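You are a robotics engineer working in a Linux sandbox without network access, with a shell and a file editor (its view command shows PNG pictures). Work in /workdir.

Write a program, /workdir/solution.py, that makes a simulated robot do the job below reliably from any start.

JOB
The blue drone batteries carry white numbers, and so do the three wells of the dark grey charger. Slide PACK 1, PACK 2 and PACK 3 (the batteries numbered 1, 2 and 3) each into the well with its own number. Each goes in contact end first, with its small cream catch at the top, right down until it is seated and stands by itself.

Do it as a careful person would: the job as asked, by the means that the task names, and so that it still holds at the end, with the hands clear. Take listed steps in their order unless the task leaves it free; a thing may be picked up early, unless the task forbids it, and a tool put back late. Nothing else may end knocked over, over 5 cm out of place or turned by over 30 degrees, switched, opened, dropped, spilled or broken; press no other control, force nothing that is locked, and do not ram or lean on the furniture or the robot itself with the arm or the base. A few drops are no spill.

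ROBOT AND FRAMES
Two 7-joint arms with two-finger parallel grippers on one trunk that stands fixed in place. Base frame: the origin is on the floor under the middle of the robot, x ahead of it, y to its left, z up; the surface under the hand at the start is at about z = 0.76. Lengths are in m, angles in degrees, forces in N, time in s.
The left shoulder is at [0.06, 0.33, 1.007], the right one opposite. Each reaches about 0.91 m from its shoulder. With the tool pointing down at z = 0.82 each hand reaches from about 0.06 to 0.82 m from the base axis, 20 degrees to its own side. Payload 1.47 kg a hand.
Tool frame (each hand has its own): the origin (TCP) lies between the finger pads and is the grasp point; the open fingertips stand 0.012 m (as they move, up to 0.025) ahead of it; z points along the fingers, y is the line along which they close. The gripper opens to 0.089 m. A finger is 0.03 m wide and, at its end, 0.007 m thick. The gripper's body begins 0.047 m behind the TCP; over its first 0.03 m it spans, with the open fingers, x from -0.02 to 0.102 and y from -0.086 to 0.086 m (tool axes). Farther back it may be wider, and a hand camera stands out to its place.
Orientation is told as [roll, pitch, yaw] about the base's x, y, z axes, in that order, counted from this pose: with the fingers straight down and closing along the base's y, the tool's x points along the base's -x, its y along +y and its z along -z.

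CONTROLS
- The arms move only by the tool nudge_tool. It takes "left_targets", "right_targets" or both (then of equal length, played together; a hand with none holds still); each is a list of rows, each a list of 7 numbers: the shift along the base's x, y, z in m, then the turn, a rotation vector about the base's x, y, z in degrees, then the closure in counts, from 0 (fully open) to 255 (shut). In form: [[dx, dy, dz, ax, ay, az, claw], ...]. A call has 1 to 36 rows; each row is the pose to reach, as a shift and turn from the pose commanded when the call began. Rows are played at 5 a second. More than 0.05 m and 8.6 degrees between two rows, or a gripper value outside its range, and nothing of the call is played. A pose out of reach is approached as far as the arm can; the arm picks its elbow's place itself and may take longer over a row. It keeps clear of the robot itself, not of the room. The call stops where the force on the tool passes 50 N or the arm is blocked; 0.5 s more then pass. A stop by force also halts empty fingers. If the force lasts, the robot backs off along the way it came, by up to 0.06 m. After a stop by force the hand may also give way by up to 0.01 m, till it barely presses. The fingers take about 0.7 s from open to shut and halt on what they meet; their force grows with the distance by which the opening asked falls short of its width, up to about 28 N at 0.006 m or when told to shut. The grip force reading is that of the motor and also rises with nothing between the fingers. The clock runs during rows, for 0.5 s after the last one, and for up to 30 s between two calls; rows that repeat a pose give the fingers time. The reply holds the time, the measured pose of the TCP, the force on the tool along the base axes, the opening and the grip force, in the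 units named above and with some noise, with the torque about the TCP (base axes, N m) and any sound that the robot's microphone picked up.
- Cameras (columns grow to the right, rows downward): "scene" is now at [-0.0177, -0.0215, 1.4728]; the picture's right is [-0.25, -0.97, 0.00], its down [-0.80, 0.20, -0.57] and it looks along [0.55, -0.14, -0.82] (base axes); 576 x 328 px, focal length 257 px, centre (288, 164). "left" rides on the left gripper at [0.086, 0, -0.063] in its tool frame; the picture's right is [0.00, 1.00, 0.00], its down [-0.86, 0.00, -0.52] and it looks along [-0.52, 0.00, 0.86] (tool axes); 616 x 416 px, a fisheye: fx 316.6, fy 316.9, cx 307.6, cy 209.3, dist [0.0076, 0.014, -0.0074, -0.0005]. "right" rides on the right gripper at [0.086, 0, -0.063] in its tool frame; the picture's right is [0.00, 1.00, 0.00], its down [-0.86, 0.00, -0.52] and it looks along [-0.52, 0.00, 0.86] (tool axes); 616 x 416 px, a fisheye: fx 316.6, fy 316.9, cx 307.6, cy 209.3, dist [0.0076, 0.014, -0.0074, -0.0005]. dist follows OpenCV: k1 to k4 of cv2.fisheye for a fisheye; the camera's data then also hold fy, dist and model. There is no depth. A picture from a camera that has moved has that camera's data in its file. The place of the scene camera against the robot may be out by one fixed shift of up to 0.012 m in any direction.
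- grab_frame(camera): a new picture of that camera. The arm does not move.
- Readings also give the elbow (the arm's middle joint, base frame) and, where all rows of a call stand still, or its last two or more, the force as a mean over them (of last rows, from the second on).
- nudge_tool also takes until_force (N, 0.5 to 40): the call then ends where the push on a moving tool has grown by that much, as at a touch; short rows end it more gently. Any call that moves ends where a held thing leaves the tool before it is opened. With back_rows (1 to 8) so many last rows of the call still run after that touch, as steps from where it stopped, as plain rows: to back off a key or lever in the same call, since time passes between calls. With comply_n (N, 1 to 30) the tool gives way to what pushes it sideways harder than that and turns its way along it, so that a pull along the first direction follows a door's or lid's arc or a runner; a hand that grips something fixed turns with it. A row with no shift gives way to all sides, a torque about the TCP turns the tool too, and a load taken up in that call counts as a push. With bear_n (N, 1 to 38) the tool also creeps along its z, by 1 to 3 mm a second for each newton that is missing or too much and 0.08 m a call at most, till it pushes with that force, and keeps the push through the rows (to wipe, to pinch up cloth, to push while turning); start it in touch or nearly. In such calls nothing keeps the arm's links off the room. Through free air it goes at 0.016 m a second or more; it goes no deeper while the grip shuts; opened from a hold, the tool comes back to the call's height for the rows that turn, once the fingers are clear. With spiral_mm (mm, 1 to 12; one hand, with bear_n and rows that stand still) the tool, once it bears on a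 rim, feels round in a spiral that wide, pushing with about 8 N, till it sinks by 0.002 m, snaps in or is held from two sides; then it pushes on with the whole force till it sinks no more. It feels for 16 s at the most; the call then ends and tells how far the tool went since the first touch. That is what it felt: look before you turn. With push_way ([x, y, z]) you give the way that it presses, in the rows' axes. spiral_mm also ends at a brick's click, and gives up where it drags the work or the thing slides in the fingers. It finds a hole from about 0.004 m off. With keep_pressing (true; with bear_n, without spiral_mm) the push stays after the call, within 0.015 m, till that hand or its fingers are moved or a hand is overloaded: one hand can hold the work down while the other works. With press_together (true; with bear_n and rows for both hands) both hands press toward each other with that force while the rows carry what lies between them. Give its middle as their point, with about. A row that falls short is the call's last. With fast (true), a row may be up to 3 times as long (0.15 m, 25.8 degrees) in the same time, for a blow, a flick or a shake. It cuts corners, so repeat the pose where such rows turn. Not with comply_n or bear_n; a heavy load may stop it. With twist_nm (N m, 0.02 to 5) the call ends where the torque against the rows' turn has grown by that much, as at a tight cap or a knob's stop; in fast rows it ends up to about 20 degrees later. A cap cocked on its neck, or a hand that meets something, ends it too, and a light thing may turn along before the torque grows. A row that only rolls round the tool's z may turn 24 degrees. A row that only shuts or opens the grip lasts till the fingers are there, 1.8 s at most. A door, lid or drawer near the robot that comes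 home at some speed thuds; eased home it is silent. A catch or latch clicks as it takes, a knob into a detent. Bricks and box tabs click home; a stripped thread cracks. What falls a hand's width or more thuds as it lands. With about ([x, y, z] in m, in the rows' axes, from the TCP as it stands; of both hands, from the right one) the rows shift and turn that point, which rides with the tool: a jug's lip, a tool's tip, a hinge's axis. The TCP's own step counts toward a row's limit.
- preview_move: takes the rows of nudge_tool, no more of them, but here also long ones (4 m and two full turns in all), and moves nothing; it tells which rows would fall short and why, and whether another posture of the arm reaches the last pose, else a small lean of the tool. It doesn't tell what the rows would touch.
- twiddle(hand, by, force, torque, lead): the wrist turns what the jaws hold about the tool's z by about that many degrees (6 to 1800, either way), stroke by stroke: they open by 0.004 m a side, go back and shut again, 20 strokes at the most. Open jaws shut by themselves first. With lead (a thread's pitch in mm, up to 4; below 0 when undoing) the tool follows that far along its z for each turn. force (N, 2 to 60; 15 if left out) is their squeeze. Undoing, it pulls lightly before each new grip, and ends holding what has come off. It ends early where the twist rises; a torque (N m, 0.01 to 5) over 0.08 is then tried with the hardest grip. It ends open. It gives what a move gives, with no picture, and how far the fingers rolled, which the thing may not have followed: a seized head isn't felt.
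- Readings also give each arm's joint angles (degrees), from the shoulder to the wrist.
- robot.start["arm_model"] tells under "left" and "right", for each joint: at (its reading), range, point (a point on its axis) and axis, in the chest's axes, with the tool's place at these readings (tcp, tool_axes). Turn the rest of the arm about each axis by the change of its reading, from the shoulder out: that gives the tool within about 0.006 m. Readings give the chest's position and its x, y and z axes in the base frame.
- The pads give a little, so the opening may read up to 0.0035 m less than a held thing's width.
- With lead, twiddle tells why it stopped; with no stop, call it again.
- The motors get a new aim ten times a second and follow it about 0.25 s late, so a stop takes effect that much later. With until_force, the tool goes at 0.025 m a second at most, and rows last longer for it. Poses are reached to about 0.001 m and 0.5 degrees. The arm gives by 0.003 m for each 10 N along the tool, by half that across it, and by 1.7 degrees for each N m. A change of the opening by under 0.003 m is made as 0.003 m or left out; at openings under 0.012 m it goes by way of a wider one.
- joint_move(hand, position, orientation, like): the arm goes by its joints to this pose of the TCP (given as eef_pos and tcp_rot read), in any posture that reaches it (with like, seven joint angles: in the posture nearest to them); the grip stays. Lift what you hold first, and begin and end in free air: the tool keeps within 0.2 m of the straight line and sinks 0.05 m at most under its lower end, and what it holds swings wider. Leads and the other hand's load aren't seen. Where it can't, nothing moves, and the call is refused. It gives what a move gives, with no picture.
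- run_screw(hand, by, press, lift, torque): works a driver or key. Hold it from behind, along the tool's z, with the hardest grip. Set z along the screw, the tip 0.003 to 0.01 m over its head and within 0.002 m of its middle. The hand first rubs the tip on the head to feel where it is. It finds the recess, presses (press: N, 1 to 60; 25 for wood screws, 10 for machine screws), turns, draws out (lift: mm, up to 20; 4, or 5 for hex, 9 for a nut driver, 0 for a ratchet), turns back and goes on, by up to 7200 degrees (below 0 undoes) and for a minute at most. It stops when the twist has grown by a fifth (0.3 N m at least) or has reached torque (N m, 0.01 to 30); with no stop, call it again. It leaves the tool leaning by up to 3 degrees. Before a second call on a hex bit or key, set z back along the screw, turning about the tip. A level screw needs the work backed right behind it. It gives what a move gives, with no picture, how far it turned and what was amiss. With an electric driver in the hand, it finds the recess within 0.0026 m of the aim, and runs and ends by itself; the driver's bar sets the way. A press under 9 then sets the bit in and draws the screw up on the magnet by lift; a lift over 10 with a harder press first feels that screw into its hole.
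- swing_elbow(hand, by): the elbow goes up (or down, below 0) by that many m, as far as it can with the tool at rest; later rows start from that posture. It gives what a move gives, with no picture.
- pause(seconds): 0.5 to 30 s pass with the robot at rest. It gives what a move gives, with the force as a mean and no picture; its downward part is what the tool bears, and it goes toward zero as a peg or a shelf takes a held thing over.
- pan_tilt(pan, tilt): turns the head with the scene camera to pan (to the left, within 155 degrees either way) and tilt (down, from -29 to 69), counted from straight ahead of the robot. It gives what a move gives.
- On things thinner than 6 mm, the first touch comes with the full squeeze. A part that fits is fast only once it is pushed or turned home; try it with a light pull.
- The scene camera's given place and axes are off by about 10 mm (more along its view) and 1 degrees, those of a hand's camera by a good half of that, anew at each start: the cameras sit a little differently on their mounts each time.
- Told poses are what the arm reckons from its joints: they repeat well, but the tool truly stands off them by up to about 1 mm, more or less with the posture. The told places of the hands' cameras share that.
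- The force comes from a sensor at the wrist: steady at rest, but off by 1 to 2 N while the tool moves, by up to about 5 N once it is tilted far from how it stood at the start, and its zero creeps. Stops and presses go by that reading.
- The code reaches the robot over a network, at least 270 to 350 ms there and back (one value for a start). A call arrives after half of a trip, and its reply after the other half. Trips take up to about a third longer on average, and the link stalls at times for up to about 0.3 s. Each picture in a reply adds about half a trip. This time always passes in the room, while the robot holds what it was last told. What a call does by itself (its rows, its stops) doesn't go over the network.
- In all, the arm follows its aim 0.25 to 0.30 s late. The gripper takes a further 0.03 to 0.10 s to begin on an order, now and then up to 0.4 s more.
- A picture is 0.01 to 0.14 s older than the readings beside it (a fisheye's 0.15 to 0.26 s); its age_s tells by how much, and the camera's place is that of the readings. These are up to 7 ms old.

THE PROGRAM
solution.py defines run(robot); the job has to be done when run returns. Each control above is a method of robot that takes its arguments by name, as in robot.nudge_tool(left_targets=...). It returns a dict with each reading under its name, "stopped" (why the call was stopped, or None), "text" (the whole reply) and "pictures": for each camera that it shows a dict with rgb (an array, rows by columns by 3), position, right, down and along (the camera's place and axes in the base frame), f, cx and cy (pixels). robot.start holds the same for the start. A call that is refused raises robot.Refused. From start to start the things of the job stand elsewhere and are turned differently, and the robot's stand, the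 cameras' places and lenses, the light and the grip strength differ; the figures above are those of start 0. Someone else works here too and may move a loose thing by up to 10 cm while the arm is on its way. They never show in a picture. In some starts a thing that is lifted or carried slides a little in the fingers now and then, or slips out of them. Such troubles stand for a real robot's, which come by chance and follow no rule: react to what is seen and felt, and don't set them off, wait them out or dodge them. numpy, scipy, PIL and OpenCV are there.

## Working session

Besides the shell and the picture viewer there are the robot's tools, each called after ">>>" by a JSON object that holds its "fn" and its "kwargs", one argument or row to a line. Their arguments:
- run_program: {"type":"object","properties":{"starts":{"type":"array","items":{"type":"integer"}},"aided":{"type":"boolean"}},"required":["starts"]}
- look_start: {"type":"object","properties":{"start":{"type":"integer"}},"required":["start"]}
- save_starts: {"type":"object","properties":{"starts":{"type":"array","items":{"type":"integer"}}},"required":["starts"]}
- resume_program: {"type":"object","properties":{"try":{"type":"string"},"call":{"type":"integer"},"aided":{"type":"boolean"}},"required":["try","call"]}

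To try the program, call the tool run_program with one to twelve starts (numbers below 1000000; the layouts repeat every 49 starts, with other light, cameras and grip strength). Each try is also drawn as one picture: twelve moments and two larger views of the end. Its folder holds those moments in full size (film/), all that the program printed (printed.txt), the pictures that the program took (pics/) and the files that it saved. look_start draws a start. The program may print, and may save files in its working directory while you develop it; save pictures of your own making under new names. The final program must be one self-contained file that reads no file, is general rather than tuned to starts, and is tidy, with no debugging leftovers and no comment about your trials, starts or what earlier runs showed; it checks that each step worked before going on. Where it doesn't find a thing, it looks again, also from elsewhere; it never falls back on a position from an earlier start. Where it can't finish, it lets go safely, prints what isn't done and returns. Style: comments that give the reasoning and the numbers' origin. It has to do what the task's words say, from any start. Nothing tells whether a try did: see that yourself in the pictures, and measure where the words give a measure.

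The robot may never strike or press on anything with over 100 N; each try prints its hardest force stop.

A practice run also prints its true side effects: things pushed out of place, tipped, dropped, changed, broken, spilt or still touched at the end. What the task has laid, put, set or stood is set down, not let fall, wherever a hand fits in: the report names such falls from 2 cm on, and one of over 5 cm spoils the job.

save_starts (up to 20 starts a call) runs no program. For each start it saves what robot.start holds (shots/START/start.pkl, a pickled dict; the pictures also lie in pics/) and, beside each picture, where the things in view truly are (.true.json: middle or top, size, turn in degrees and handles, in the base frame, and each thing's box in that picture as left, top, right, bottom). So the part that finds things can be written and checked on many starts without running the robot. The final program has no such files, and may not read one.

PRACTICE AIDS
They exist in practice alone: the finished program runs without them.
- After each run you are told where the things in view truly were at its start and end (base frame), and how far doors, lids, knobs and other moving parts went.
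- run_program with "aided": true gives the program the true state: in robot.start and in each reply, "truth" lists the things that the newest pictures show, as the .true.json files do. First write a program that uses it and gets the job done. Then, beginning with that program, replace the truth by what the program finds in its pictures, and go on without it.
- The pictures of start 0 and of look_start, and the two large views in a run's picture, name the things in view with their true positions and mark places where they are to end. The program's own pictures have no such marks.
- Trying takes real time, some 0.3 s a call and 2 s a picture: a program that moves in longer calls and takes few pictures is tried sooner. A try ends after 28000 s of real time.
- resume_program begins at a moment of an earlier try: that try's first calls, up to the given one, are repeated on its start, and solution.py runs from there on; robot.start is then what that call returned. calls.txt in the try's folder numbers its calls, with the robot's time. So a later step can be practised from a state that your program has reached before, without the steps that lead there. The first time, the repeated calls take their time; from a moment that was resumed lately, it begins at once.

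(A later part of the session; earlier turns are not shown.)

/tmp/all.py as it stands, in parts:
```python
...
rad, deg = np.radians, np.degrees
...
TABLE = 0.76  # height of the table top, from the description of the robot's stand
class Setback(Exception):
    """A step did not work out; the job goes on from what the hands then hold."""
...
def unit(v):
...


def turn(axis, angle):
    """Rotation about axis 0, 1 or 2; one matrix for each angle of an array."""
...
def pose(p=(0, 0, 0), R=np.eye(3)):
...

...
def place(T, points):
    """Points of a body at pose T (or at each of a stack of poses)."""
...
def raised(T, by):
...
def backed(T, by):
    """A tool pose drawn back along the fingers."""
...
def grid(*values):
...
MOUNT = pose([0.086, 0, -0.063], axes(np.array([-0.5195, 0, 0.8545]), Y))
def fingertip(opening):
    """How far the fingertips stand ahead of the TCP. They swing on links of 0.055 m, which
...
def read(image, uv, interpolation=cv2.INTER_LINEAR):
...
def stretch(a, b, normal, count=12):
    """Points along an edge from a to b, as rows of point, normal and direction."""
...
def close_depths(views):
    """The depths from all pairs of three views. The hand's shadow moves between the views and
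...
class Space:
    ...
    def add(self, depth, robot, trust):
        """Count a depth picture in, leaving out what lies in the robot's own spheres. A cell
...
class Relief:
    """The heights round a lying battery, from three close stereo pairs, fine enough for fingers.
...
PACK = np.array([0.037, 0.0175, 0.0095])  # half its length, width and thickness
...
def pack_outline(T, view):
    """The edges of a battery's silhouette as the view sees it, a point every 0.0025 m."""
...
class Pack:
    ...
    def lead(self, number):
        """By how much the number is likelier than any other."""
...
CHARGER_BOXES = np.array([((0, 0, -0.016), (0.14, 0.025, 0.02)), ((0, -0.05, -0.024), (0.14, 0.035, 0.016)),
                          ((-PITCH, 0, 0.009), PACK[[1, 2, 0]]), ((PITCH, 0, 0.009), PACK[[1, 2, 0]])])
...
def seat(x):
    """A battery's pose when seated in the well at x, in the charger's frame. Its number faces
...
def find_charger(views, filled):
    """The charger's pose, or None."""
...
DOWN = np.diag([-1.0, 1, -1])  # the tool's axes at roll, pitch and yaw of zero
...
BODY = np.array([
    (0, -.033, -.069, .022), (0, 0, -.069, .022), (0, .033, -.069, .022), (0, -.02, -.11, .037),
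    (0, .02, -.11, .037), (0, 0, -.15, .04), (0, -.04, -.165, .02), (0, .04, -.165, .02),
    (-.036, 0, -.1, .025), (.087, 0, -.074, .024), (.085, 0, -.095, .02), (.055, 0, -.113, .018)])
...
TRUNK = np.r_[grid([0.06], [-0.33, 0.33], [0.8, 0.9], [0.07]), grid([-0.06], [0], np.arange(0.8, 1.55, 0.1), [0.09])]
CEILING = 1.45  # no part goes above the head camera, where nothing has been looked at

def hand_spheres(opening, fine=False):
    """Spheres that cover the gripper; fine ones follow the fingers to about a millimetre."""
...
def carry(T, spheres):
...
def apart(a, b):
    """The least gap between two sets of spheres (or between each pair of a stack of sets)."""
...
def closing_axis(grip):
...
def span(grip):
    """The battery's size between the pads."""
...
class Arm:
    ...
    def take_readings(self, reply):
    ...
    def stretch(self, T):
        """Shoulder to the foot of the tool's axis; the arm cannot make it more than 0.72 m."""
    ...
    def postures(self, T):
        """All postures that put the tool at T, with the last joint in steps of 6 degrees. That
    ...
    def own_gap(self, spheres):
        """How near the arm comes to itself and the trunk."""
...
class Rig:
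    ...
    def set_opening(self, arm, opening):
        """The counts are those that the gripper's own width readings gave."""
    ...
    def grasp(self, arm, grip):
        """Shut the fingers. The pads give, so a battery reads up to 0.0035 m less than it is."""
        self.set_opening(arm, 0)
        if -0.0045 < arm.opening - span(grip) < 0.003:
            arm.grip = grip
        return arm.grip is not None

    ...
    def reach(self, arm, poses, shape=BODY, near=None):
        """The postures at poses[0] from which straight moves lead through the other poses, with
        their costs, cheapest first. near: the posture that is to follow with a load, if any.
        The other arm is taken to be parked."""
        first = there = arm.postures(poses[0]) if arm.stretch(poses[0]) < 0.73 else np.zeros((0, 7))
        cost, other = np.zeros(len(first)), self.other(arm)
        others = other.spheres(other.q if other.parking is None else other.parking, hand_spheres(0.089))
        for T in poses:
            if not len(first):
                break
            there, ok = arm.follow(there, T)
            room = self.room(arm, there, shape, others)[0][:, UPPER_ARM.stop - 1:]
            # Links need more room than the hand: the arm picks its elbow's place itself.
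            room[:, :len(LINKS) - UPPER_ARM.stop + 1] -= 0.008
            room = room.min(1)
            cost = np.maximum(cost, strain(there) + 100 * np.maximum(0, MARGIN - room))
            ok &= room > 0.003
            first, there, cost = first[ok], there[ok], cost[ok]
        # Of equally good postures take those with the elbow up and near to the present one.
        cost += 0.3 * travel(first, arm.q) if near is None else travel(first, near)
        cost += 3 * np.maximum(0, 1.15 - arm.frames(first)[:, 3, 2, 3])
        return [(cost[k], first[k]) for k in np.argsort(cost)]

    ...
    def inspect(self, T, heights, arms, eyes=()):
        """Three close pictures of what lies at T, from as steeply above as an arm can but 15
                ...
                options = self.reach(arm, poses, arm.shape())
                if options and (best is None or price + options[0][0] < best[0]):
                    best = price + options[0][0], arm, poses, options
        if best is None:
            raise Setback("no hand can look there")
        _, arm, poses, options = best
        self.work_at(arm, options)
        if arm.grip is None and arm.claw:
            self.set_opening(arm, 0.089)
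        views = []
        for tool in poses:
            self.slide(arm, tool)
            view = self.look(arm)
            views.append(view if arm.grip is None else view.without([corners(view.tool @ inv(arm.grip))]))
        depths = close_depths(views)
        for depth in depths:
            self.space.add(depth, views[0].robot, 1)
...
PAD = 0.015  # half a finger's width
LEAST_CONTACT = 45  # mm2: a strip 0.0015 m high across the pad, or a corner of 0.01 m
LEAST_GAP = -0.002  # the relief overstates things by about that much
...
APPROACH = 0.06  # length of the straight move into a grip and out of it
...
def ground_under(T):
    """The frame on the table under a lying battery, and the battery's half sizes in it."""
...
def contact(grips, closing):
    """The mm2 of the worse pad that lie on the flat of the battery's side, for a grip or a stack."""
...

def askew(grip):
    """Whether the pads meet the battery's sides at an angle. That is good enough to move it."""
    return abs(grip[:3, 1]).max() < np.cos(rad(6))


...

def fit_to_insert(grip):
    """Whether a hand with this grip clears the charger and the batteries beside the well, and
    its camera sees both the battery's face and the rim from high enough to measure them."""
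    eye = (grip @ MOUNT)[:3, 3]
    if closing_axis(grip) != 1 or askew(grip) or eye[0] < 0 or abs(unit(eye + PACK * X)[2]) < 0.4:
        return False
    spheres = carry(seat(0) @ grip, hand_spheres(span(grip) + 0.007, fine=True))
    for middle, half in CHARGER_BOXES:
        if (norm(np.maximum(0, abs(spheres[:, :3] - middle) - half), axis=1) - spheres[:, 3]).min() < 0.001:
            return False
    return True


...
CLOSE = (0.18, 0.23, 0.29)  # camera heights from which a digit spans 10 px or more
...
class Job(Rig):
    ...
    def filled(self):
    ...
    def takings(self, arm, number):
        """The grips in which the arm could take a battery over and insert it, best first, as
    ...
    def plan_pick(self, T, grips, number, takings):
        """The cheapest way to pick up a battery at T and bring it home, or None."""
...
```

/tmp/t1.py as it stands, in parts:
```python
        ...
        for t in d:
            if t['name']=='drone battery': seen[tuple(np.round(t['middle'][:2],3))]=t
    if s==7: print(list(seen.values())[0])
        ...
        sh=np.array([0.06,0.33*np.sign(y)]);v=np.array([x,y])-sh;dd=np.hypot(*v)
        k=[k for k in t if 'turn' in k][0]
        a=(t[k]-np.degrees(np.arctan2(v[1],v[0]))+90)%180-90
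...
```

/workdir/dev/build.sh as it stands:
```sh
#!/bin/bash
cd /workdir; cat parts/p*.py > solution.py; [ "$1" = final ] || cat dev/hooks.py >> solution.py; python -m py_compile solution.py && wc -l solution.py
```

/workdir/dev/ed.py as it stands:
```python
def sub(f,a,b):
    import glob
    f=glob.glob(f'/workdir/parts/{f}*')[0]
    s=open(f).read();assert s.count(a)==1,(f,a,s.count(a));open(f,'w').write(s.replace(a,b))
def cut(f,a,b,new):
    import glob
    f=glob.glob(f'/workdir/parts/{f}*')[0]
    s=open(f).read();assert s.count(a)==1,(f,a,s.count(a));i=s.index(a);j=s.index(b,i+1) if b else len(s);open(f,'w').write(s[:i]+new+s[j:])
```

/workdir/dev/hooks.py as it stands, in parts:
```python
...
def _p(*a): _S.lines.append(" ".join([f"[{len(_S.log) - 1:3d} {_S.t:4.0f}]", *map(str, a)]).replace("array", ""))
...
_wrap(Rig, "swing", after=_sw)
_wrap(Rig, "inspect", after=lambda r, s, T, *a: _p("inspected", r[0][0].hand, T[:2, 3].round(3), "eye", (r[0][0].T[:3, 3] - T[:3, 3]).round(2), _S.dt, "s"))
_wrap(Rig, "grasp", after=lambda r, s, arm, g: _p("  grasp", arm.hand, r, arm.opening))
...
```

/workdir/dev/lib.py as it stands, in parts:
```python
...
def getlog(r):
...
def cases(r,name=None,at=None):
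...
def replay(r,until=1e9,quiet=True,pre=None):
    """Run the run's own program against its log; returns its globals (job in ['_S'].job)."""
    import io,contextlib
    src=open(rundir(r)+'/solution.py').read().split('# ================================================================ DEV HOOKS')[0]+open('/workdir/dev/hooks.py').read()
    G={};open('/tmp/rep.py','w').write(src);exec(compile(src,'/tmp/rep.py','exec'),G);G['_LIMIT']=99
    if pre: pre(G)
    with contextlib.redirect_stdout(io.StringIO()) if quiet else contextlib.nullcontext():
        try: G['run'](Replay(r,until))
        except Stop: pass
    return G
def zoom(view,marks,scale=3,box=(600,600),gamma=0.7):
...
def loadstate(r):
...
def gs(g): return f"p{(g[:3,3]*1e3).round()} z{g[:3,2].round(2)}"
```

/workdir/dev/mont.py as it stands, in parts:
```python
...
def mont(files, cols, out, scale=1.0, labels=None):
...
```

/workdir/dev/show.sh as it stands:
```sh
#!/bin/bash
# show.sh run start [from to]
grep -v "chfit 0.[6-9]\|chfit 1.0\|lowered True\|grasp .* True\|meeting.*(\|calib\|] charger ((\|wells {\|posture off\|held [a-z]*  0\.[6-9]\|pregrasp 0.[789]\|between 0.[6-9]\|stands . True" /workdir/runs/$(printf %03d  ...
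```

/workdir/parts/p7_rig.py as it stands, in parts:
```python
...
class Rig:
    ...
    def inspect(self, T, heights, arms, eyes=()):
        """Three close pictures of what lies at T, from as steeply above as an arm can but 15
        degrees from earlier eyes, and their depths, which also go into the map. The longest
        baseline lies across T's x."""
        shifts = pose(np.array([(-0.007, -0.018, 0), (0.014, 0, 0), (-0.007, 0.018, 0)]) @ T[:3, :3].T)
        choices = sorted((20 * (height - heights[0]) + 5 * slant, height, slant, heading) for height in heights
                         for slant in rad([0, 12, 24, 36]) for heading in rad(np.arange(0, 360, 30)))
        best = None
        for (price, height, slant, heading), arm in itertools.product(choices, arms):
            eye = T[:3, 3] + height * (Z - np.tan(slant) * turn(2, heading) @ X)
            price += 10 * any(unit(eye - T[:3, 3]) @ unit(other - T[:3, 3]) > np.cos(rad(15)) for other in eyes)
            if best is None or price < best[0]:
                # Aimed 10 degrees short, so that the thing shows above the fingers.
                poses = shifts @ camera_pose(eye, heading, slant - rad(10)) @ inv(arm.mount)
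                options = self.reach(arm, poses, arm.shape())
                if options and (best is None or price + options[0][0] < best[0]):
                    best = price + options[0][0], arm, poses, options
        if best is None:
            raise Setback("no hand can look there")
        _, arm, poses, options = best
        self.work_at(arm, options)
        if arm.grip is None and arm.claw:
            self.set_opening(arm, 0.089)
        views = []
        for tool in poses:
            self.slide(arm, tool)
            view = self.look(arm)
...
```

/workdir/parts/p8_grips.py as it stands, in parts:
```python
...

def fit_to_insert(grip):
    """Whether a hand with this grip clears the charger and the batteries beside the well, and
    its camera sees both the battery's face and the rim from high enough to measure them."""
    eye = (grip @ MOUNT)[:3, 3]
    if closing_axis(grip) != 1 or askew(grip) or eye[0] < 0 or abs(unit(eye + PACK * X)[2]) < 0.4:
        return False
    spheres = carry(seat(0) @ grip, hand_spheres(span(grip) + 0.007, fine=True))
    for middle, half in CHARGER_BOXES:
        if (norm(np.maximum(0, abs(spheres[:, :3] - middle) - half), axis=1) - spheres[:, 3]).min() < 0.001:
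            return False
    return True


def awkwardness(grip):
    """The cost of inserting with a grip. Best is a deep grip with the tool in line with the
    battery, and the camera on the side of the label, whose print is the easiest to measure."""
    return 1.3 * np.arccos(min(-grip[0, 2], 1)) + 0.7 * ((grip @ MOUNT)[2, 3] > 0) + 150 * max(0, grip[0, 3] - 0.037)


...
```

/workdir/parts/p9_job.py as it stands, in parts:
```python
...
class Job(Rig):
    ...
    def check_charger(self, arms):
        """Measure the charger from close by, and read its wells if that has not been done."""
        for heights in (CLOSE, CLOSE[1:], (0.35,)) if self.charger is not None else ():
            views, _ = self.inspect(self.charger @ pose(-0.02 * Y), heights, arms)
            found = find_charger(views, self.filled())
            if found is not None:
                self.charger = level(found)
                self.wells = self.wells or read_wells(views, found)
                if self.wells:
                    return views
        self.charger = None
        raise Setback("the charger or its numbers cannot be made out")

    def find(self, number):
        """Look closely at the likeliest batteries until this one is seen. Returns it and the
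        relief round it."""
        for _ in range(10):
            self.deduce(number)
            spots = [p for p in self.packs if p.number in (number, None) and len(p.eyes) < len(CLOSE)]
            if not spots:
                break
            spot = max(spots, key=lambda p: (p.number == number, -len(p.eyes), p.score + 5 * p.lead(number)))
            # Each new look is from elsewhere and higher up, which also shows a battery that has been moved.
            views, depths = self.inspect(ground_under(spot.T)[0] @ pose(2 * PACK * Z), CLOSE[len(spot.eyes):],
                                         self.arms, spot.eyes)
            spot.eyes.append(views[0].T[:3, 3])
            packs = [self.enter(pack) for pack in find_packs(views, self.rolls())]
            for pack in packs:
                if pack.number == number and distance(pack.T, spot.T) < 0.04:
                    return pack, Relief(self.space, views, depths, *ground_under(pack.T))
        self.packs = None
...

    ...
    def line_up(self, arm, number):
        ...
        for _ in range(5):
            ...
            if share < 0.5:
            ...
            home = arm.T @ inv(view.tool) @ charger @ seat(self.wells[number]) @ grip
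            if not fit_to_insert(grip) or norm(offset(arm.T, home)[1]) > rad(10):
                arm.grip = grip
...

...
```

```bash
cd /workdir; sed -i "s/t\['middle'\]/t['centre']/; s/if 'turn' in k/if 'yaw' in k/; /s==7/d" /tmp/t1.py; python /tmp/t1.py | tr '\n' ';'
```

```text
1 (0.926, 0.256) 0.869 3;1 (0.848, 0.258) 0.791 -1;2 (0.836, -0.084) 0.814 -77;3 (0.926, 0.256) 0.869 3;4 (0.831, -0.071) 0.813 73;7 (0.901, -0.24) 0.846 27;10 (0.886, 0.325) 0.826 11;10 (0.87, -0.412) 0.814 49;11 (0.87, -0.412) 0.814 49;11 (0.835, -0.151) 0.795 -69;12 (0.825, -0.039) 0.818 51;13 (0.878, 0.208) 0.827 -25;17 (0.926, 0.256) 0.869 3;18 (0.873, -0.19) 0.825 12;19 (0.926, 0.256) 0.869 3;21 (0.87, -0.412) 0.814 49;21 (0.846, -0.168) 0.803 58;22 (0.907, 0.388) 0.849 56;22 (0.87, -0.341) 0.81 44;23 (0.872, 0.195) 0.823 42;27 (0.86, -0.178) 0.814 -84;28 (0.82, -0.084) 0.799 -32;31 (0.87, -0.341) 0.81 44;31 (0.926, -0.287) 0.867 36;33 (0.926, 0.256) 0.869 3;33 (0.848, 0.258) 0.791 -1;34 (0.87, -0.341) 0.81 44;34 (0.926, -0.287) 0.867 36;36 (0.87, -0.341) 0.81 44;36 (0.926, -0.287) 0.867 36;38 (0.826, -0.054) 0.814 -84;40 (0.926, 0.256) 0.869 3;40 (0.848, 0.258) 0.791 -1;
```

```bash
cd /workdir; cat > /tmp/e.py <<'E'
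exec(open('/workdir/dev/ed.py').read())
cut('p8','def askew(grip):','def fit_to_insert','''def clasp(grips):
    """Where on the closing line the two pads first meet the battery, for a grip or a stack."""
    x, y = np.linspace(-PACK[:2], PACK[:2], 38).T
    walls = np.r_[grid(x, y[[0, -1]], [-0.004, 0, 0.004]), grid(x[[0, -1]], y[::2], [-0.004, 0, 0.004])]
    points = place(inv(grips), walls)
    between_pads = (abs(points[..., 0]) < PAD) & (points[..., 2] < fingertip(2 * PACK[1]))
    return np.stack([np.where(between_pads, side * points[..., 1], 0).max(-1) * side for side in (-1, 1)])


def askew(grip):
    """Whether the pads meet the battery's sides at an angle. That is good enough to move it."""
    return abs(grip[:3, 1]).max() < np.cos(rad(6))


def from_above(T, lengthwise, skew, lean, pitch, flip, along, floor):
    """Grips on a battery lying at T: across or lengthwise, turned off that by skew, leaning
    sideways and pitched, with the fingertips' middle at `along` and their lowest corner
    `floor` above the table."""
    ground, half = ground_under(T)
    width = 2 * half[1 - lengthwise]
    tips = np.c_[along, 0 * along, floor + PAD * abs(np.sin(pitch)) + width / 2 * abs(np.sin(lean))]
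    tools = backed(pose(tips, turn(0, lean) @ turn(1, pitch) @ turn(2, flip) @ DOWN), fingertip(width))
    grips = inv(T) @ ground @ pose(R=turn(2, np.pi / 2 * lengthwise + skew)) @ tools
    return grips @ pose(np.outer(clasp(grips).mean(0), Y)) if skew else grips


def open_grips(T):
    """A few good grips on a battery that lies clear of everything, listed as by table_grips."""
    pitch, along, flip = np.array([(*way, flip) for way in ((0, -0.016), (rad(52), 0.024)) for flip in (0, np.pi)]).T
    return [(0, k, grip, span(grip) + 0.014) for k, grip in enumerate(from_above(T, 0, 0, 0, pitch, flip, along, 0.0035))]


def table_grips(T, relief):
    """The grips that fit into the relief round a battery lying at T, best first, as (cost, kind,
    grip, opening). Grips of a kind are alike. A cost of 1 is as bad as 1 mm too little room."""
    found = []
    ways = grid(rad(np.arange(-60, 61, 7.5)), [0, np.pi], np.arange(-0.036, 0.037, 0.004), [0.0035, 0.006, 0.0085, 0.011])
    # Leaning and skewing gain reach. At 10 degrees both pads still meet the flat of the long
    # sides. Skewed jaws hold only near the battery's middle, and lengthwise only short of its
    # diagonal, which lies at 25 degrees.
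    styles = [(0, skew, lean) for skew, lean in rad(grid([0, -15, 15, -30, 30], [0, -10, 10]))]
    for lengthwise, skew, lean in styles + [(1, skew, 0) for skew in rad([0, -11, 11, -22, 22])]:
        central = (abs(ways[:, 2] - PAD * np.sin(ways[:, 0]) * -1) < 0.019 - 0.012 * lengthwise) & (ways[:, 3] < 0.004)
        pitch, flip, along, floor = (ways[central] if skew else ways).T
        grips = from_above(T, lengthwise, skew, lean, pitch, flip, along, floor)
        tools = inv(ground_under(T)[0]) @ T @ grips
        area, body = contact(grips, closing_axis(grips[0])), carry(tools, BODY)
        good = np.flatnonzero((area >= 1.25 * LEAST_CONTACT) & ((body[..., 2] - body[..., 3]).min(1) > 0.012))
        width = np.ptp(clasp(grips[good]), axis=0).max(initial=0) if skew else span(grips[0])
        base = (500 / np.minimum(area.clip(1), 250) - 2 + 0.3 * abs(pitch) + (10 + 300 * abs(skew)) * abs(along)
                + 0.5 * lengthwise + 6 * abs(lean) + 10 * abs(skew))
        gap = np.full(len(good), np.inf)
        for play, price in ((0.0025, 1.2), (0.004, 0.4), (0.007, 0)):  # as they shut, fingers pass the narrower ones
            opening = min(width + 2 * play, WIDEST)
            spheres = carry(tools[good], hand_spheres(opening, fine=True))
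            for share in (0, 0.5, 1) if relief.way_out.any() else (0,):
                gap = np.minimum(gap, relief.gap(spheres + np.r_[share * relief.way_out, 0]).min(1))
            cost = base[good] + price + 1000 * np.maximum(0, 0.003 - gap) + 100 * np.maximum(0, 0.008 - gap)
            found += [(c, (lengthwise, skew, lean, pitch[k], flip[k], round(along[k] / 0.0081)), grips[k], opening)
                      for c, k, room in zip(cost, good, gap) if room > LEAST_GAP]
    return sorted(found, key=lambda entry: entry[0])


''')
sub('p6','CEILING = 1.45','WIDEST = 0.089  # the gripper\'s opening\nCEILING = 1.45')
sub('p7','hand_spheres(0.089)','hand_spheres(WIDEST)')
sub('p7','self.set_opening(arm, 0.089)','self.set_opening(arm, WIDEST)')
sub('p7','if -0.0045 < arm.opening - span(grip) < 0.003:','if span(grip) - 0.0045 < arm.opening < max(span(grip), np.ptp(clasp(grip))) + 0.003:')
E
python /tmp/e.py
cat > /tmp/t1.py <<'E'
exec(open('/workdir/dev/lib.py').read())
T=pose([0.9,0,TABLE+PACK[2]])
g=from_above(T,0,0,0,np.array([rad(45)]),np.array([0.]),np.array([0.]),0.0035)[0]
print(gs(g), place(g,np.array([[PAD,0,fingertip(.035)],[-PAD,0,fingertip(.035)]])))
job=loadstate('014_start7_166')
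c=next(cases('014_start7','find_packs',(166,)));views=c.v;T=c.r[0][0]
relief=Relief(job.space,views,close_depths(views),*ground_under(T))
t=time.time();g=table_grips(T,relief);print(len(g),time.time()-t)
arm=job.arms[1];n=0;seen=set()
for c,k,gr,o in g:
    if arm.stretch(T@gr)<0.72 and k not in seen:
        seen.add(k);r=job.reach(arm,[raised(T@gr,APPROACH),T@gr]);n+=1
        if r: print(round(c,1),deg(k[1:5]).round(),gs(gr),round(o,3),arm.stretch(T@gr).round(3),r[0][0])
print(n)
t=time.time();p=job.plan_pick(T,g,3,{a:job.takings(a,3) for a in job.arms});print(p and (p.cost,gs(p.grip),p.opening),time.time()-t)
E
python /tmp/t1.py | head -30
```

```text
p[17.  0. 22.] z[-0.71  0.   -0.71] [[-0.0106  0.      0.0152]
 [ 0.0106  0.     -0.006 ]]
12180 0.5001647472381592
9
None 0.4864842891693115
```

```bash
cd /workdir; cat > /tmp/t1.py <<'E'
exec(open('/workdir/dev/lib.py').read())
job=loadstate('014_start7_166')
c=next(cases('014_start7','find_packs',(166,)));views=c.v;T=c.r[0][0]
relief=Relief(job.space,views,close_depths(views),*ground_under(T))
arm=job.arms[1];G=inv(ground_under(T)[0])
for lw,skew,lean in [(0,s,l) for s in (0,-15,-30,-45) for l in (0,10,-10,20,-20)]+[(1,s,0) for s in (0,11,22,30)]:
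  out=[]
  for pitch in (-67,-60,-52,-45,-37,30,37,45,52,60,67):
   for flip in (0,180):
    for corner in ((-.02,0,.02,.03) if not lw else (0,.007*np.sign(pitch))):
     g=from_above(T,lw,rad(skew),rad(lean),rad([pitch]),rad([flip]),np.array([corner-PAD*np.sin(rad(pitch))]),0.0035)[0]
     if not len(arm.postures(T@g)): continue
     sp=carry(G@T@g,hand_spheres(max(span(g),np.ptp(clasp(g)))+0.005,True));gap=relief.gap(sp)
     r=job.reach(arm,[raised(T@g,APPROACH),T@g])
     out.append((round(gap.min()*1e3),int(gap.argmin()),pitch,flip,float(corner),round(job.space.gap(carry(T@g,BODY)).min()*1e3),len(r),int(contact(g,closing_axis(g)))))
  if out: print(lw,skew,lean,sorted(out,reverse=True)[:3])
E
python /tmp/t1.py | head -30
```

```text
0 0 0 [(-5, 8, 30, 0, 0.03, -22, 0, 120), (-5, 2, 30, 180, 0.03, -20, 0, 120), (-11, 9, 37, 180, 0.02, -21, 0, 160)]
0 0 10 [(-4, 9, 30, 180, 0.03, -21, 0, 28), (-4, 8, 30, 0, 0.02, -19, 0, 48), (-4, 0, 30, 0, 0.03, -18, 0, 28)]
0 0 -10 [(-11, 32, 45, 180, 0.02, -24, 0, 40), (-11, 8, 45, 0, 0.0, -20, 0, 40), (-14, 32, 37, 180, 0.03, -21, 0, 36)]
0 0 20 [(-4, 9, 30, 180, 0.03, -21, 0, 0), (-5, 8, 30, 0, 0.03, -16, 0, 0), (-5, 8, 30, 0, 0.02, -14, 0, 0)]
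0 0 -20 [(-17, 32, 45, 180, 0.02, -36, 0, 0), (-17, 14, 45, 0, 0.02, -36, 0, 0), (-18, 32, 45, 180, 0.03, -37, 0, 0)]
0 -15 0 [(-5, 8, 30, 0, 0.03, -13, 0, 64), (-5, 8, 30, 0, 0.02, -17, 0, 168), (-5, 1, 37, 180, 0.03, -23, 0, 56)]
0 -15 10 [(-2, 8, 30, 0, 0.03, -7, 0, 0), (-3, 8, 30, 0, 0.02, -12, 0, 36), (-3, 8, 30, 0, 0.0, -19, 0, 48)]
0 -15 -10 [(-7, 14, 30, 0, 0.02, -24, 0, 68), (-11, 32, 30, 180, 0.03, -19, 0, 68), (-11, 14, 30, 0, 0.03, -23, 0, 68)]
0 -15 20 [(1, 8, 37, 0, -0.02, 0, 0, 24), (-2, 8, 30, 0, 0.0, -9, 0, 16), (-5, 8, 30, 0, 0.03, -20, 0, 0)]
0 -15 -20 [(-15, 8, 52, 0, -0.02, -20, 0, 8), (-18, 32, 52, 180, 0.02, -36, 0, 24), (-18, 32, 45, 180, 0.03, -25, 0, 12)]
0 -30 0 [(-5, 8, 30, 0, 0.03, -12, 0, 20), (-5, 8, 30, 0, 0.02, -14, 0, 116), (-6, 8, 45, 0, -0.02, -15, 0, 108)]
0 -30 10 [(3, 8, 45, 0, -0.02, -3, 0, 84), (-2, 8, 30, 0, 0.03, -21, 0, 0), (-2, 8, 30, 0, 0.02, -17, 0, 12)]
0 -30 -10 [(-6, 8, 30, 0, 0.03, -13, 0, 36), (-6, 8, 30, 0, 0.02, -13, 0, 88), (-12, 9, 37, 180, 0.03, -24, 0, 24)]
0 -30 20 [(11, 8, 45, 0, -0.02, 9, 13, 24), (9, 8, 37, 0, 0.0, 5, 15, 28), (9, 8, 30, 0, 0.02, -1, 0, 8)]
0 -30 -20 [(-11, 1, 37, 180, 0.03, -22, 0, 44), (-13, 32, 30, 180, 0.03, -24, 0, 44), (-13, 14, 30, 0, 0.03, -15, 0, 44)]
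0 -45 0 [(6, 4, 45, 0, -0.02, -5, 0, 48), (-1, 8, 37, 0, 0.0, -10, 0, 160), (-3, 9, 37, 180, 0.0, -10, 0, 160)]
0 -45 10 [(9, 4, 52, 0, -0.02, 5, 6, 60), (8, 4, 45, 0, 0.0, -3, 0, 60), (3, 2, 30, 0, 0.03, -9, 0, 0)]
0 -45 -10 [(-3, 8, 30, 0, 0.0, -16, 0, 68), (-3, 4, 45, 0, -0.02, -19, 0, 16), (-6, 2, 30, 0, 0.02, -17, 0, 68)]
0 -45 20 [(13, 8, 52, 0, 0.0, 7, 19, 48), (5, 14, 37, 0, 0.03, 2, 0, 0), (3, 14, 45, 0, 0.02, 1, 0, 4)]
0 -45 -20 [(-11, 8, 30, 0, 0.02, -24, 0, 56), (-11, 8, 30, 0, 0.0, -22, 0, 56), (-13, 2, 30, 0, 0.03, -23, 0, 0)]
1 22 0 [(-16, 14, -52, 180, -0.007, -1, 0, 24), (-16, 14, -60, 180, 0.0, -10, 0, 80), (-16, 14, -60, 180, -0.007, -8, 0, 36)]
1 30 0 [(-7, 14, -45, 180, 0.0, -6, 0, 24), (-13, 14, -45, 180, -0.007, -8, 0, 0), (-13, 14, -52, 180, 0.0, -11, 0, 28)]
```

```bash
cd /workdir; cat > /tmp/e.py <<'E'
exec(open('/workdir/dev/ed.py').read())
cut('p8','    ways = grid(rad(np.arange(-60','        grips = from_above(T, lengthwise, skew','''    ways = grid(rad(np.arange(-60, 61, 7.5)), [0, np.pi], np.arange(-0.036, 0.037, 0.004), [0.0035, 0.006, 0.0085, 0.011])
    off_middle = abs(ways[:, 2] + PAD * np.sin(ways[:, 0]))  # of the pads' lowest corner
    # Leaning and skewing gain reach. At 10 degrees both pads still meet the flat of the long
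    # sides. Skewed jaws hold only near the battery's middle, and lengthwise only short of its
    # diagonal, which lies at 25 degrees.
    styles = [(0, skew, lean) for skew, lean in rad(grid(np.arange(-45, 46, 15), [0, -10, 10]))]
    for lengthwise, skew, lean in styles + [(1, skew, 0) for skew in rad([0, -11, 11, -22, 22])]:
        chosen = (skew == 0) | ((off_middle < (0.007 if lengthwise else 0.023)) & (ways[:, 3] < 0.004))
        pitch, flip, along, floor = ways[chosen].T
''')
cut('p8','        base = (500 /','        gap = np.full','''        base = (500 / np.minimum(area.clip(1), 250) - 2 + 0.3 * abs(pitch) + 10 * abs(along) + 0.5 * lengthwise
                + 6 * abs(lean) + abs(skew) * (10 + 300 * off_middle[chosen]))
''')
E
python /tmp/e.py
cat > /tmp/t1.py <<'E'
exec(open('/workdir/dev/lib.py').read())
job=loadstate('014_start7_166')
c=next(cases('014_start7','find_packs',(166,)));views=c.v;T=c.r[0][0]
relief=Relief(job.space,views,close_depths(views),*ground_under(T))
t=time.time();g=table_grips(T,relief);print(len(g),time.time()-t)
arm=job.arms[1];n=0;seen=set()
for c,k,gr,o in g:
    if arm.stretch(T@gr)<0.725 and k not in seen:
        seen.add(k);r=job.reach(arm,[raised(T@gr,APPROACH),T@gr]);n+=1
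        if r: print(round(c,1),deg(k[1:5]).round(),gs(gr),round(o,3),arm.stretch(T@gr).round(3),r[0][0])
print(n)
t=time.time();p=job.plan_pick(T,g,3,{a:job.takings(a,3) for a in job.arms});print(p and (p.cost,gs(p.grip),p.opening),time.time()-t)
E
python /tmp/t1.py | head -30
```

```text
16298 0.6833078861236572
30
None 0.7477166652679443
```

```bash
cd /workdir; cat > /tmp/e.py <<'E'
exec(open('/workdir/dev/ed.py').read())
sub('p9','''            spot = max(spots, key=lambda p: (p.number == number, -len(p.eyes), p.score + 5 * p.lead(number)))
''','''            spot = max(spots, key=lambda p: (p.number == number, -len(p.eyes), p.score + p.digits[number] + 3 * p.lead(number)))
''')
sub('p9','''            views, depths = self.inspect(ground_under(spot.T)[0] @ pose(2 * PACK * Z), CLOSE[len(spot.eyes):],
                                         self.arms, spot.eyes)
''','''            views, depths = self.inspect(ground_under(spot.T)[0] @ pose(2 * PACK * Z), CLOSE[len(spot.eyes):],
                                         self.arms, spot.eyes)
            if not views:
                self.packs.remove(spot)
                continue
''')
sub('p9','found = find_charger(views, self.filled())\n            if found','found = find_charger(views, self.filled()) if views else None\n            if found')
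sub('p7','''            raise Setback("no hand can look there")''','''            return [], []''')
sub('p7','''baseline lies across T's x."""''','''baseline lies across T's x. Both lists are empty if no hand can look there."""''')
s=open('/workdir/dev/hooks.py').read()
s=s.replace('after=lambda r, s, T, *a: _p("inspected"','after=lambda r, s, T, *a: r[0] and _p("inspected"')
open('/workdir/dev/hooks.py','w').write(s)
E
python /tmp/e.py; dev/show.sh 14 8 60 | grep -v "inspected\|packs" | cut -c1-170; echo; dev/show.sh 14 11 50 | grep -v "inspected\|packs" | cut -c1-170;  echo; dev/show.sh 14 12 50 | grep -v "inspected\|packs" | cut -c1-170
```

```text
[ 64 98] plan 1 right cost 2.7 fin 2.1 open 49 p[-16.8 0 20.2] z[-0.13 0. -0.99] x[-0.99 0 0.13] gap 9.3 area 320 0.4 s
[ 72 116] stop row 7 (right hand): the held thing left the tool; the commanded [[0.3, 0.3, 0.4], [0.0, 0.1, 0.1]]
[ 73 117] SETBACK the battery left the right hand
[ 81 126] plan 1 right cost 2.6 fin 2.1 open 49 p[-17.7 0 21.5] z[-0.26 0. -0.97] x[-0.97 0 0.26] gap 7.9 area 244 0.3 s
[ 90 148] rrt right [[0.53, -0.48, 1.04], [0.58, -0.29, 0.96]]
[ 93 153] held right SLID 0.63 0.82 [([-0.1, -0.4, -7.6]), ([-0.1, 7.7, -0.6])]
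[ 99 163] held left SLID 0.25 0.86 [([-1.1, -0.3, 5.4]), ([-0.2, -5.6, 0.2])]
[105 174] insert 1 left p[36.4 0. 0. ] z[-1. 0. -0.] x[ 0. 0 -1.] 0.4
[114 193] stop row 15 (left hand): until [[0.6, -0.5, 0.3], [-0.5, 0.1, 0.5]]
[129 214] plan 2 right cost 5.8 fin 3.0 open 43 p[-16. 0 23.4] z[0 0. -1.] x[-1. 0. 0.] gap 1.9 area 240 0.7 s
[137 232] stop row 7 (right hand): the held thing left the tool; the commanded [[0.7, 0.4, 0.2], [-0.3, 0.2, 0.1]]
[138 234] SETBACK the battery left the right hand
[146 243] plan 2 right cost 7.3 fin 6.0 open 88 p[ 0. -8. 11.4] z[0 0 -1.] x[0 -1. 0.] gap 4.1 area 264 0.4 s
[152 257] between 0.4 [ 0.3 -9.3 13.2]
[153 260] SETBACK the fingers did not get round battery 2
[161 268] plan 2 right cost 7.9 fin 6.0 open 49 p[12.8 0 25.2] z[ 0.13 0. -0.99] x[-0.99 0. -0.13] gap 4.4 area 168 0.5 s
[169 288] stop row 5 (right hand): the held thing left the tool; the commanded [[0.3, 0.2, 0.0], [0.0, 0.3, 0.3]]
[170 289] SETBACK the battery left the right hand
[178 299] plan 2 right cost 7.0 fin 6.0 open 49 p[20. 0. 23.4] z[0 0 -1.] x[-1. 0. 0.] gap 4.0 area 240 0.5 s
[190 330] stop row 12 (right hand): until [[0.5, -0.2, 0.0], [-0.6, 0.0, 0.4]]
[193 335] laid down [ 0.55 -0.27] 172.3 0.8 s
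[201 344] plan 2 right cost 3.4 fin 3.0 open 49 p[-16. 0 18.4] z[0 0. -1.] x[-1. 0 0.] gap 31.4 area 360 1.0 s
[213 370] rrt left [[0.29, -0.34, 0.97], [0.5, -0.27, 0.9]]
[223 390] insert 2 left p[36.1 0. 2.7] z[-0.97 0. -0.26] x[-0.26 0. 0.97] 1.4
[224 393] rrt left [[0.6, 0.15, 0.98], [0.54, 0.02, 0.93]]
[232 412] stop row 13 (left hand): until [[0.5, -1.3, -0.3], [-0.5, 0.5, 0.1]]
[245 430] plan 3 left cost 4.1 fin 3.4 open 49 p[-22.3 0. 21.5] z[ 0.26 0 -0.97] x[-0.97 0 -0.26] gap 33.1 area 268 1.2 s
[256 454] held left SLID 0.59 0.87 [([-0.2, 0 , -6.1]), ([-0.1, 9.5, 0 ])]
[267 476] insert 3 right p[36.1 0. 2.7] z[-0.97 0. -0.26] x[-0.26 0. 0.97] 1.9
[269 482] rrt right [[0.48, -0.23, 0.87], [0.49, 0.08, 1.13], [0.54, 0.07, 0.93]]
[269 482] route right 3 3.9 s
[273 494] held right SLID 0.22 0.85 [([-5.7, -0.1, -5.3]), ([ 1. , -6.4, 0.1])]
[280 507] stop row 14 (right hand): until [[0.8, -0.1, 0.3], [-0.5, 0.1, 0.1]]
[286 517] end

[ 63 102] plan 1 right cost 7.7 fin 6.0 open 88 p[ 0. 0.7 16.6] z[0 -0.5 -0.87] x[ 0. -0.87 0.5 ] gap 23.5 area 180 0.5 s
[ 66 109] pregrasp 0.32 [-1.3 0.2 0 ] -2.3
[ 66 109] SETBACK battery 1 no longer lies as it did
[ 81 129] plan 1 right cost 4.1 fin 2.0 open 49 p[-6.6 0. 22.3] z[-0.38 0 -0.92] x[-0.92 0. 0.38] gap 33.9 area 220 0.5 s
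[102 174] insert 1 left p[36.4 0. 0. ] z[-1. 0. -0.] x[ 0. 0 -1.] 0.4
[105 180] REFUSED joint_move it found no way there; nothing moved
[115 200] stop row 15 (left hand): until [[-0.7, -0.7, -0.1], [1.0, 1.4, -0.2]]
[136 231] plan 2 right cost 7.8 fin 6.0 open 49 p[17.2 0. 19.2] z[-0.87 0 -0.5 ] x[-0.5 0. 0.87] gap 7.1 area 180 0.6 s
[142 247] stop row 17 (right hand): until [[-0.3, 0.1, 0.0], [-1.7, 0.4, 0.8]]
[150 262] stop row 12 (right hand): until [[-0.2, 0.3, 0.2], [-2.8, -0.6, -0.5]]
[153 267] laid down [ 0.64 -0.09] -109.8 1.3 s
[161 277] plan 2 right cost 2.3 fin 1.9 open 49 p[-12.8 0. 20.2] z[-0.13 0 -0.99] x[-0.99 0. 0.13] gap 16.2 area 320 1.3 s
[171 300] REFUSED joint_move it found no way there; nothing moved
[172 300] REFUSED joint_move it found no way there; nothing moved
[175 304] REFUSED joint_move it found no way there; nothing moved
[189 327] insert 2 left p[36.4 0. 0. ] z[-1. 0. -0.] x[ 0. 0 -1.] 0.3
[201 351] stop row 14 (left hand): until [[-0.4, 0.3, 0.3], [0.8, 1.0, -0.4]]
[213 366] plan 3 left cost 2.8 fin 2.4 open 49 p[-8. 0. 18.4] z[0 0 -1.] x[-1. 0 0.] gap 11.6 area 360 0.8 s
[222 386] REFUSED joint_move it found no way there; nothing moved
[236 411] insert 3 right p[36.4 0. 0. ] z[-1. 0. -0.] x[ 0. 0 -1.] 0.7
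[237 415] rrt right [[0.8, -0.15, 1.22], [0.54, 0.08, 0.93]]
[238 415] REFUSED joint_move it found no way there; nothing moved
[239 415] REFUSED joint_move it found no way there; nothing moved
[242 423] REFUSED joint_move it found no way there; nothing moved
[247 432] SETBACK battery 3 has swung in the fingers, or does not go into its well
[247 432] rrt right [[0.61, -0.06, 1.08], [0.7, 0.11, 0.96]]
[249 435] REFUSED joint_move it found no way there; nothing moved
[256 448] held left SLID 0.54 0.78 [([ 2.8, 0.3, -0.2]), ([0.1, 1.1, 0.2])]
[262 460] laid down [0.7857 0.2365] 129.0 1.8 s
[279 494] insert 3 right p[36.4 0. 0. ] z[-1. 0. -0.] x[ 0. 0 -1.] 0.4
[293 523] end

[ 60 99] plan 1 right cost 3.9 fin 3.1 open 49 p[-24.8 0 20.2] z[-0.13 0. -0.99] x[-0.99 0 0.13] gap 5.7 area 244 0.1 s
[ 68 118] rrt right [[0.47, -0.42, 0.94], [0.63, -0.13, 0.88]]
[ 82 144] insert 1 left p[36.1 0. 2.7] z[-0.97 0. -0.26] x[-0.26 0. 0.97] 1.4
[ 90 164] stop row 14 (left hand): until [[0.1, -0.2, 0.5], [-0.3, 0.2, 0.1]]
[104 184] plan 2 right cost 4.6 fin 2.5 open 49 p[30.9 0 22.5] z[-0.61 0. -0.79] x[-0.79 0 0.61] gap 3.9 area 156 1.0 s
[112 204] insert 2 right p[30.9 0 22.2] z[-0.61 0. -0.79] x[-0.79 0 0.61] 2.6
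[112 204] rrt right [[0.47, -0.05, 1.12], [0.46, -0.08, 0.93]]
[112 204] route right 2 3.8 s
[121 224] SETBACK battery 2 has swung in the fingers, or does not go into its well
[127 239] laid down [ 0.63 -0.08] -106.9 1.5 s
[135 249] plan 2 right cost 3.4 fin 3.1 open 49 p[-16. 0 18.4] z[0 0. -1.] x[-1. 0 0.] gap 29.8 area 360 1.6 s
[156 292] insert 2 left p[36.1 0. 2.7] z[-0.97 0. -0.26] x[-0.26 0. 0.97] 1.3
[166 312] stop row 14 (left hand): until [[0.6, -0.3, 0.1], [-0.3, 0.2, -0.5]]
[181 335] plan 3 right cost 6.3 fin 3.0 open 49 p[-33.3 0. 21.9] z[ 0.71 0 -0.71] x[0.71 0. 0.71] gap 30.2 area 136 0.6 s
[201 378] insert 3 left p[36.1 0. 2.7] z[-0.97 0. -0.26] x[-0.26 0. 0.97] 1.5
[202 380] rrt left [[0.68, 0.31, 1.01], [0.44, -0.03, 0.93]]
[210 401] stop row 14 (left hand): until [[0.4, -0.1, -0.1], [-0.2, 0.2, -0.5]]
[216 412] end
```

```bash
cd /workdir; sed 's/  */ /g' runs/014_start11/dev.txt | awk '{n=substr($0,2,4)+0; if(n>=236&&n<=262)print}' | cut -c1-170; sed 's/  */ /g' runs/014_start12/dev.txt | awk '{n=substr($0,2,4)+0; if(n>=112&&n<=121)print}' | cut -c1-170; cat > /tmp/t1.py <<'E'
exec(open('/workdir/dev/lib.py').read())
L=getlog('014_start11');A=Arm('left'),Arm('right')
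for i,l in enumerate(L):
    if isinstance(l[2],str):
        j=i
        while isinstance(L[j][2],str): j-=1
        for a in A: a.take_readings(L[j][2])
        arm=A[l[1]['hand']=='right'];o=A[l[1]['hand']!='right'];q=rad(l[1]['like'])
        qs=np.linspace(arm.q,q,21);S=arm.spheres(qs,hand_spheres(.04))
        print(i,arm.hand,deg(arm.q).round(),deg(q-arm.q).round(),'other',apart(S,o.spheres(o.q,hand_spheres(.04))).min().round(3),'own',arm.own_gap(S).min().round(3),'zmin',(S[...,2]-S[...,3])[:,4:].min().round(2))
ims=[]
for r,ats in (('014_start11',range(243,248)),('014_start12',range(115,122))):
    for c in cases(r,'fit_held',ats):
        T=c.r[0] if c.r[0] is not None else c.a[0]
        ims.append(zoom(c.v,[(T,pack_outline(T,c.v),(0,0,255)),(c.a[0],pack_outline(c.a[0],c.v),(0,255,0))],2,(420,420)))
mont(ims,4,'v/a.png')
E
python /tmp/t1.py
```

```text
[236 411] insert 3 right p[36.4 0. 0. ] z[-1. 0. -0.] x[ 0. -0. -1.] 0.7
[237 415] rrt right [[0.8, -0.15, 1.22], [0.54, 0.08, 0.93]]
[238 415] REFUSED joint_move it found no way there; nothing moved
[239 415] REFUSED joint_move it found no way there; nothing moved
[242 423] REFUSED joint_move it found no way there; nothing moved
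[246 429] held right 0.87 0.87 [([-1.3, 0.2, 0.6]), ([-0.2, -0.5, 0.3])]
[246 429] chfit 0.91 [-0.6 2.1 -1. ] -0.2
[247 432] SETBACK battery 3 has swung in the fingers, or does not go into its well
[247 432] meeting p[-24. 0. 19.9] z[ 0. 0. -1.] x[-1. 0. 0.] (4.8, ([0.71, 0.14, 0.94])) 0.3 s
[247 432] rrt right [[0.61, -0.06, 1.08], [0.7, 0.11, 0.96]]
[249 435] REFUSED joint_move it found no way there; nothing moved
[252 442] held right 0.89 0.89 [([-0.4, 0. , 0.2]), ([-0.4, -0.2, -0. ])]
[256 448] held left SLID 0.54 0.78 [([ 2.8, 0.3, -0.2]), ([0.1, 1.1, 0.2])]
[258 452] held left 0.79 0.8 [([-0.2, -0.1, -0. ]), ([-0.2, -0.4, 0.1])]
[260 457] grasp left True 0.0352
[262 460] laid down [0.7857 0.2365] 129.0 1.8 s
[262 460] meeting p[36.4 0. 0. ] z[-1. 0. -0.] x[ 0. -0. -1.] (4.2, ([0.71, 0.17, 1. ])) 0.3 s
[112 204] insert 2 right p[30.9 -0. 22.2] z[-0.61 0. -0.79] x[-0.79 -0. 0.61] 2.6
[112 204] rrt right [[0.47, -0.05, 1.12], [0.46, -0.08, 0.93]]
[112 204] route right 2 3.8 s
[116 215] held right 0.61 0.63 [([ 0.4, -0. , -2.2]), ([-0.3, 0.2, -0.2])]
[116 215] chfit 1.0 [ 0.4 -0.7 -0.6] 0.2
[118 219] held right 0.62 0.65 [([ 0.5, -0.1, -1.9]), ([-0.4, 0.1, -0.1])]
[118 219] chfit 0.93 [-0. 0.1 -0.6] -0.1
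[120 221] held right 0.61 0.62 [([ 0.5, -0.1, -2. ]), ([-0.3, 0.3, -0.2])]
[120 221] chfit 0.92 [ 0.2 0.1 -0.8] 0.0
[121 224] SETBACK battery 2 has swung in the fingers, or does not go into its well
105 left [-6. 40. 37. 88. 59. 44. 67.] [  19.    0.  -10.  -18.  -77.   30. -163.] other 0.467 own 0.083 zmin 0.89
171 right [-12.  41.  32.  93. -80.  16. -78.] [ -1.  -3. -12.   5. -49. -38. -48.] other 0.48 own 0.08 zmin 0.81
172 right [-12.  41.  32.  93. -80.  16. -78.] [ -0.  -2.  -6.   2. -25. -19. -24.] other 0.48 own 0.09 zmin 0.85
175 right [ -12.   40.   26.   95. -107.   -3.  -99.] [ -1.  -2.  -6.   3. -22. -19. -27.] other 0.48 own 0.08 zmin 0.81
222 left [ -8.  54.   3.  56.  -3.  70. -72.] [  9. -24.   5.  29.  26. -20. 144.] other 0.51 own 0.089 zmin 0.81
238 right [-4. 60. 55. 77. 43. 16. 62.] [ -18.  -18.   15.  -14. -112.   36. -164.] other 0.479 own 0.09 zmin 0.88
239 right [-4. 60. 55. 77. 43. 16. 62.] [ -9.  -9.   7.  -7. -56.  18. -82.] other 0.479 own 0.092 zmin 0.88
242 right [-13.  50.  61.  70. -11.  34. -21.] [-10.  -8.   9.  -7. -58.  18. -81.] other 0.479 own 0.09 zmin 1.05
249 right [ -14.   36.   61.   67.  -26.   87. -143.] [  2.  24.  -0.  18.  -6. -72. 239.] other 0.479 own 0.078 zmin 0.92
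```

View /workdir/v/a.png

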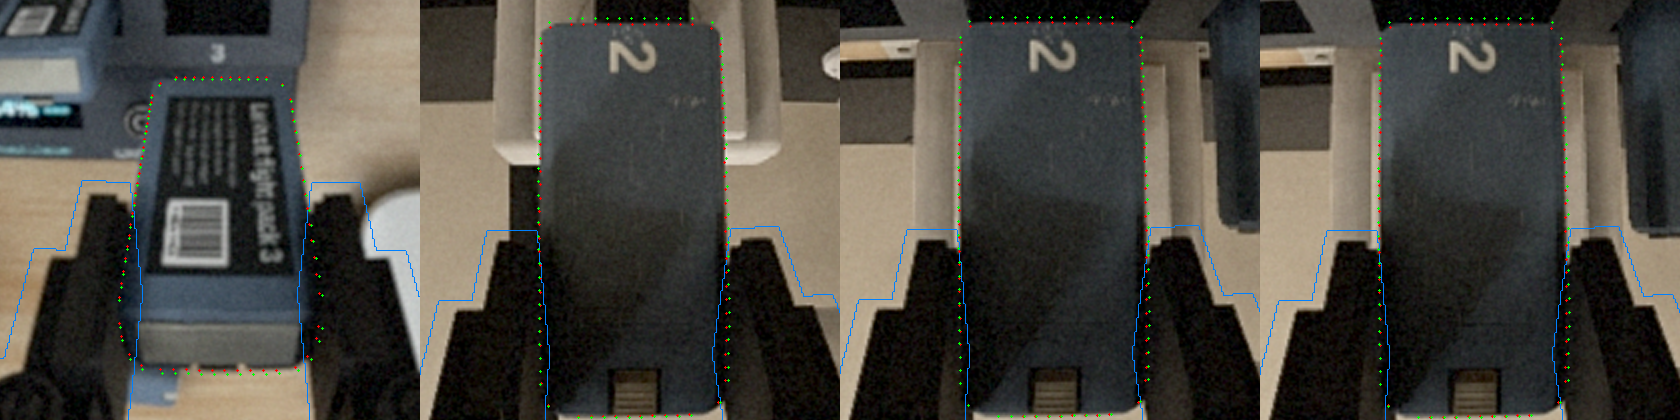

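```bash
cd /workdir; cat > /tmp/t1.py <<'E'
exec(open('/workdir/dev/lib.py').read())
def rep(grip):
    eye = (grip @ MOUNT)[:3, 3]
    spheres = carry(seat(0) @ grip, hand_spheres(span(grip) + 0.007, fine=True))
    print(gs(grip),eye.round(3),round(abs(unit(eye + PACK * X)[2]),2),[(round(1e3*float((d:=norm(np.maximum(0, abs(spheres[:, :3] - middle) - half), axis=1) - spheres[:, 3]).min()),1),int(d.argmin())) for middle, half in CHARGER_BOXES])
for r,ats in (('014_start11',(246,)),('014_start12',(120,))):
    for c in cases(r,'fit_held',ats):
        rep(c.a[1]);rep(inv(c.r[0])@c.v.tool)
E
python /tmp/t1.py
```

```text
p[36.  0.  0.] z[-1.  0. -0.] [ 0.099 -0.    -0.086] 0.53 [(17.5, 15), (29.6, 15), (1.3, 42), (1.3, 24)]
p[38. -0. -1.] z[-1.    0.01  0.01] [ 0.1   -0.    -0.087] 0.54 [(18.5, 19), (31.0, 15), (1.6, 46), (0.9, 24)]
p[31. -0. 22.] z[-0.61  0.   -0.79] [ 0.001 -0.     0.125] 0.96 [(10.7, 19), (22.8, 19), (3.3, 24), (3.3, 42)]
p[30.  0. 24.] z[-0.61  0.   -0.8 ] [-0.    -0.001  0.127] 0.96 [(10.1, 19), (22.1, 19), (4.2, 20), (4.4, 38)]
```

```bash
cd /workdir; cat > /tmp/e.py <<'E'
exec(open('/workdir/dev/ed.py').read())
cut('p8','def fit_to_insert(grip):','def awkwardness','''def fit_to_insert(grip, slack=0.0):
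    """Whether a hand with this grip clears the charger and the batteries beside the well, and
    its camera sees both the battery's face and the rim from high enough to measure them.
    slack allows for the error of a measured grip; the spheres overstate the hand by as much."""
    eye = (grip @ MOUNT)[:3, 3]
    if closing_axis(grip) != 1 or askew(grip) or eye[0] < -5 * slack or abs(unit(eye + PACK * X)[2]) < 0.4 - 25 * slack:
        return False
    spheres = carry(seat(0) @ grip, hand_spheres(span(grip) + 0.007, fine=True))
    gaps = (norm(np.maximum(0, abs(spheres[:, :3] - middle) - half), axis=1) - spheres[:, 3] for middle, half in CHARGER_BOXES)
    return min(gap.min() for gap in gaps) > 0.001 - slack


''')
sub('p9','if not fit_to_insert(grip) or norm','if not fit_to_insert(grip, 0.002) or norm')
E
python /tmp/e.py; dev/build.sh
```

```text
2096 solution.py
```

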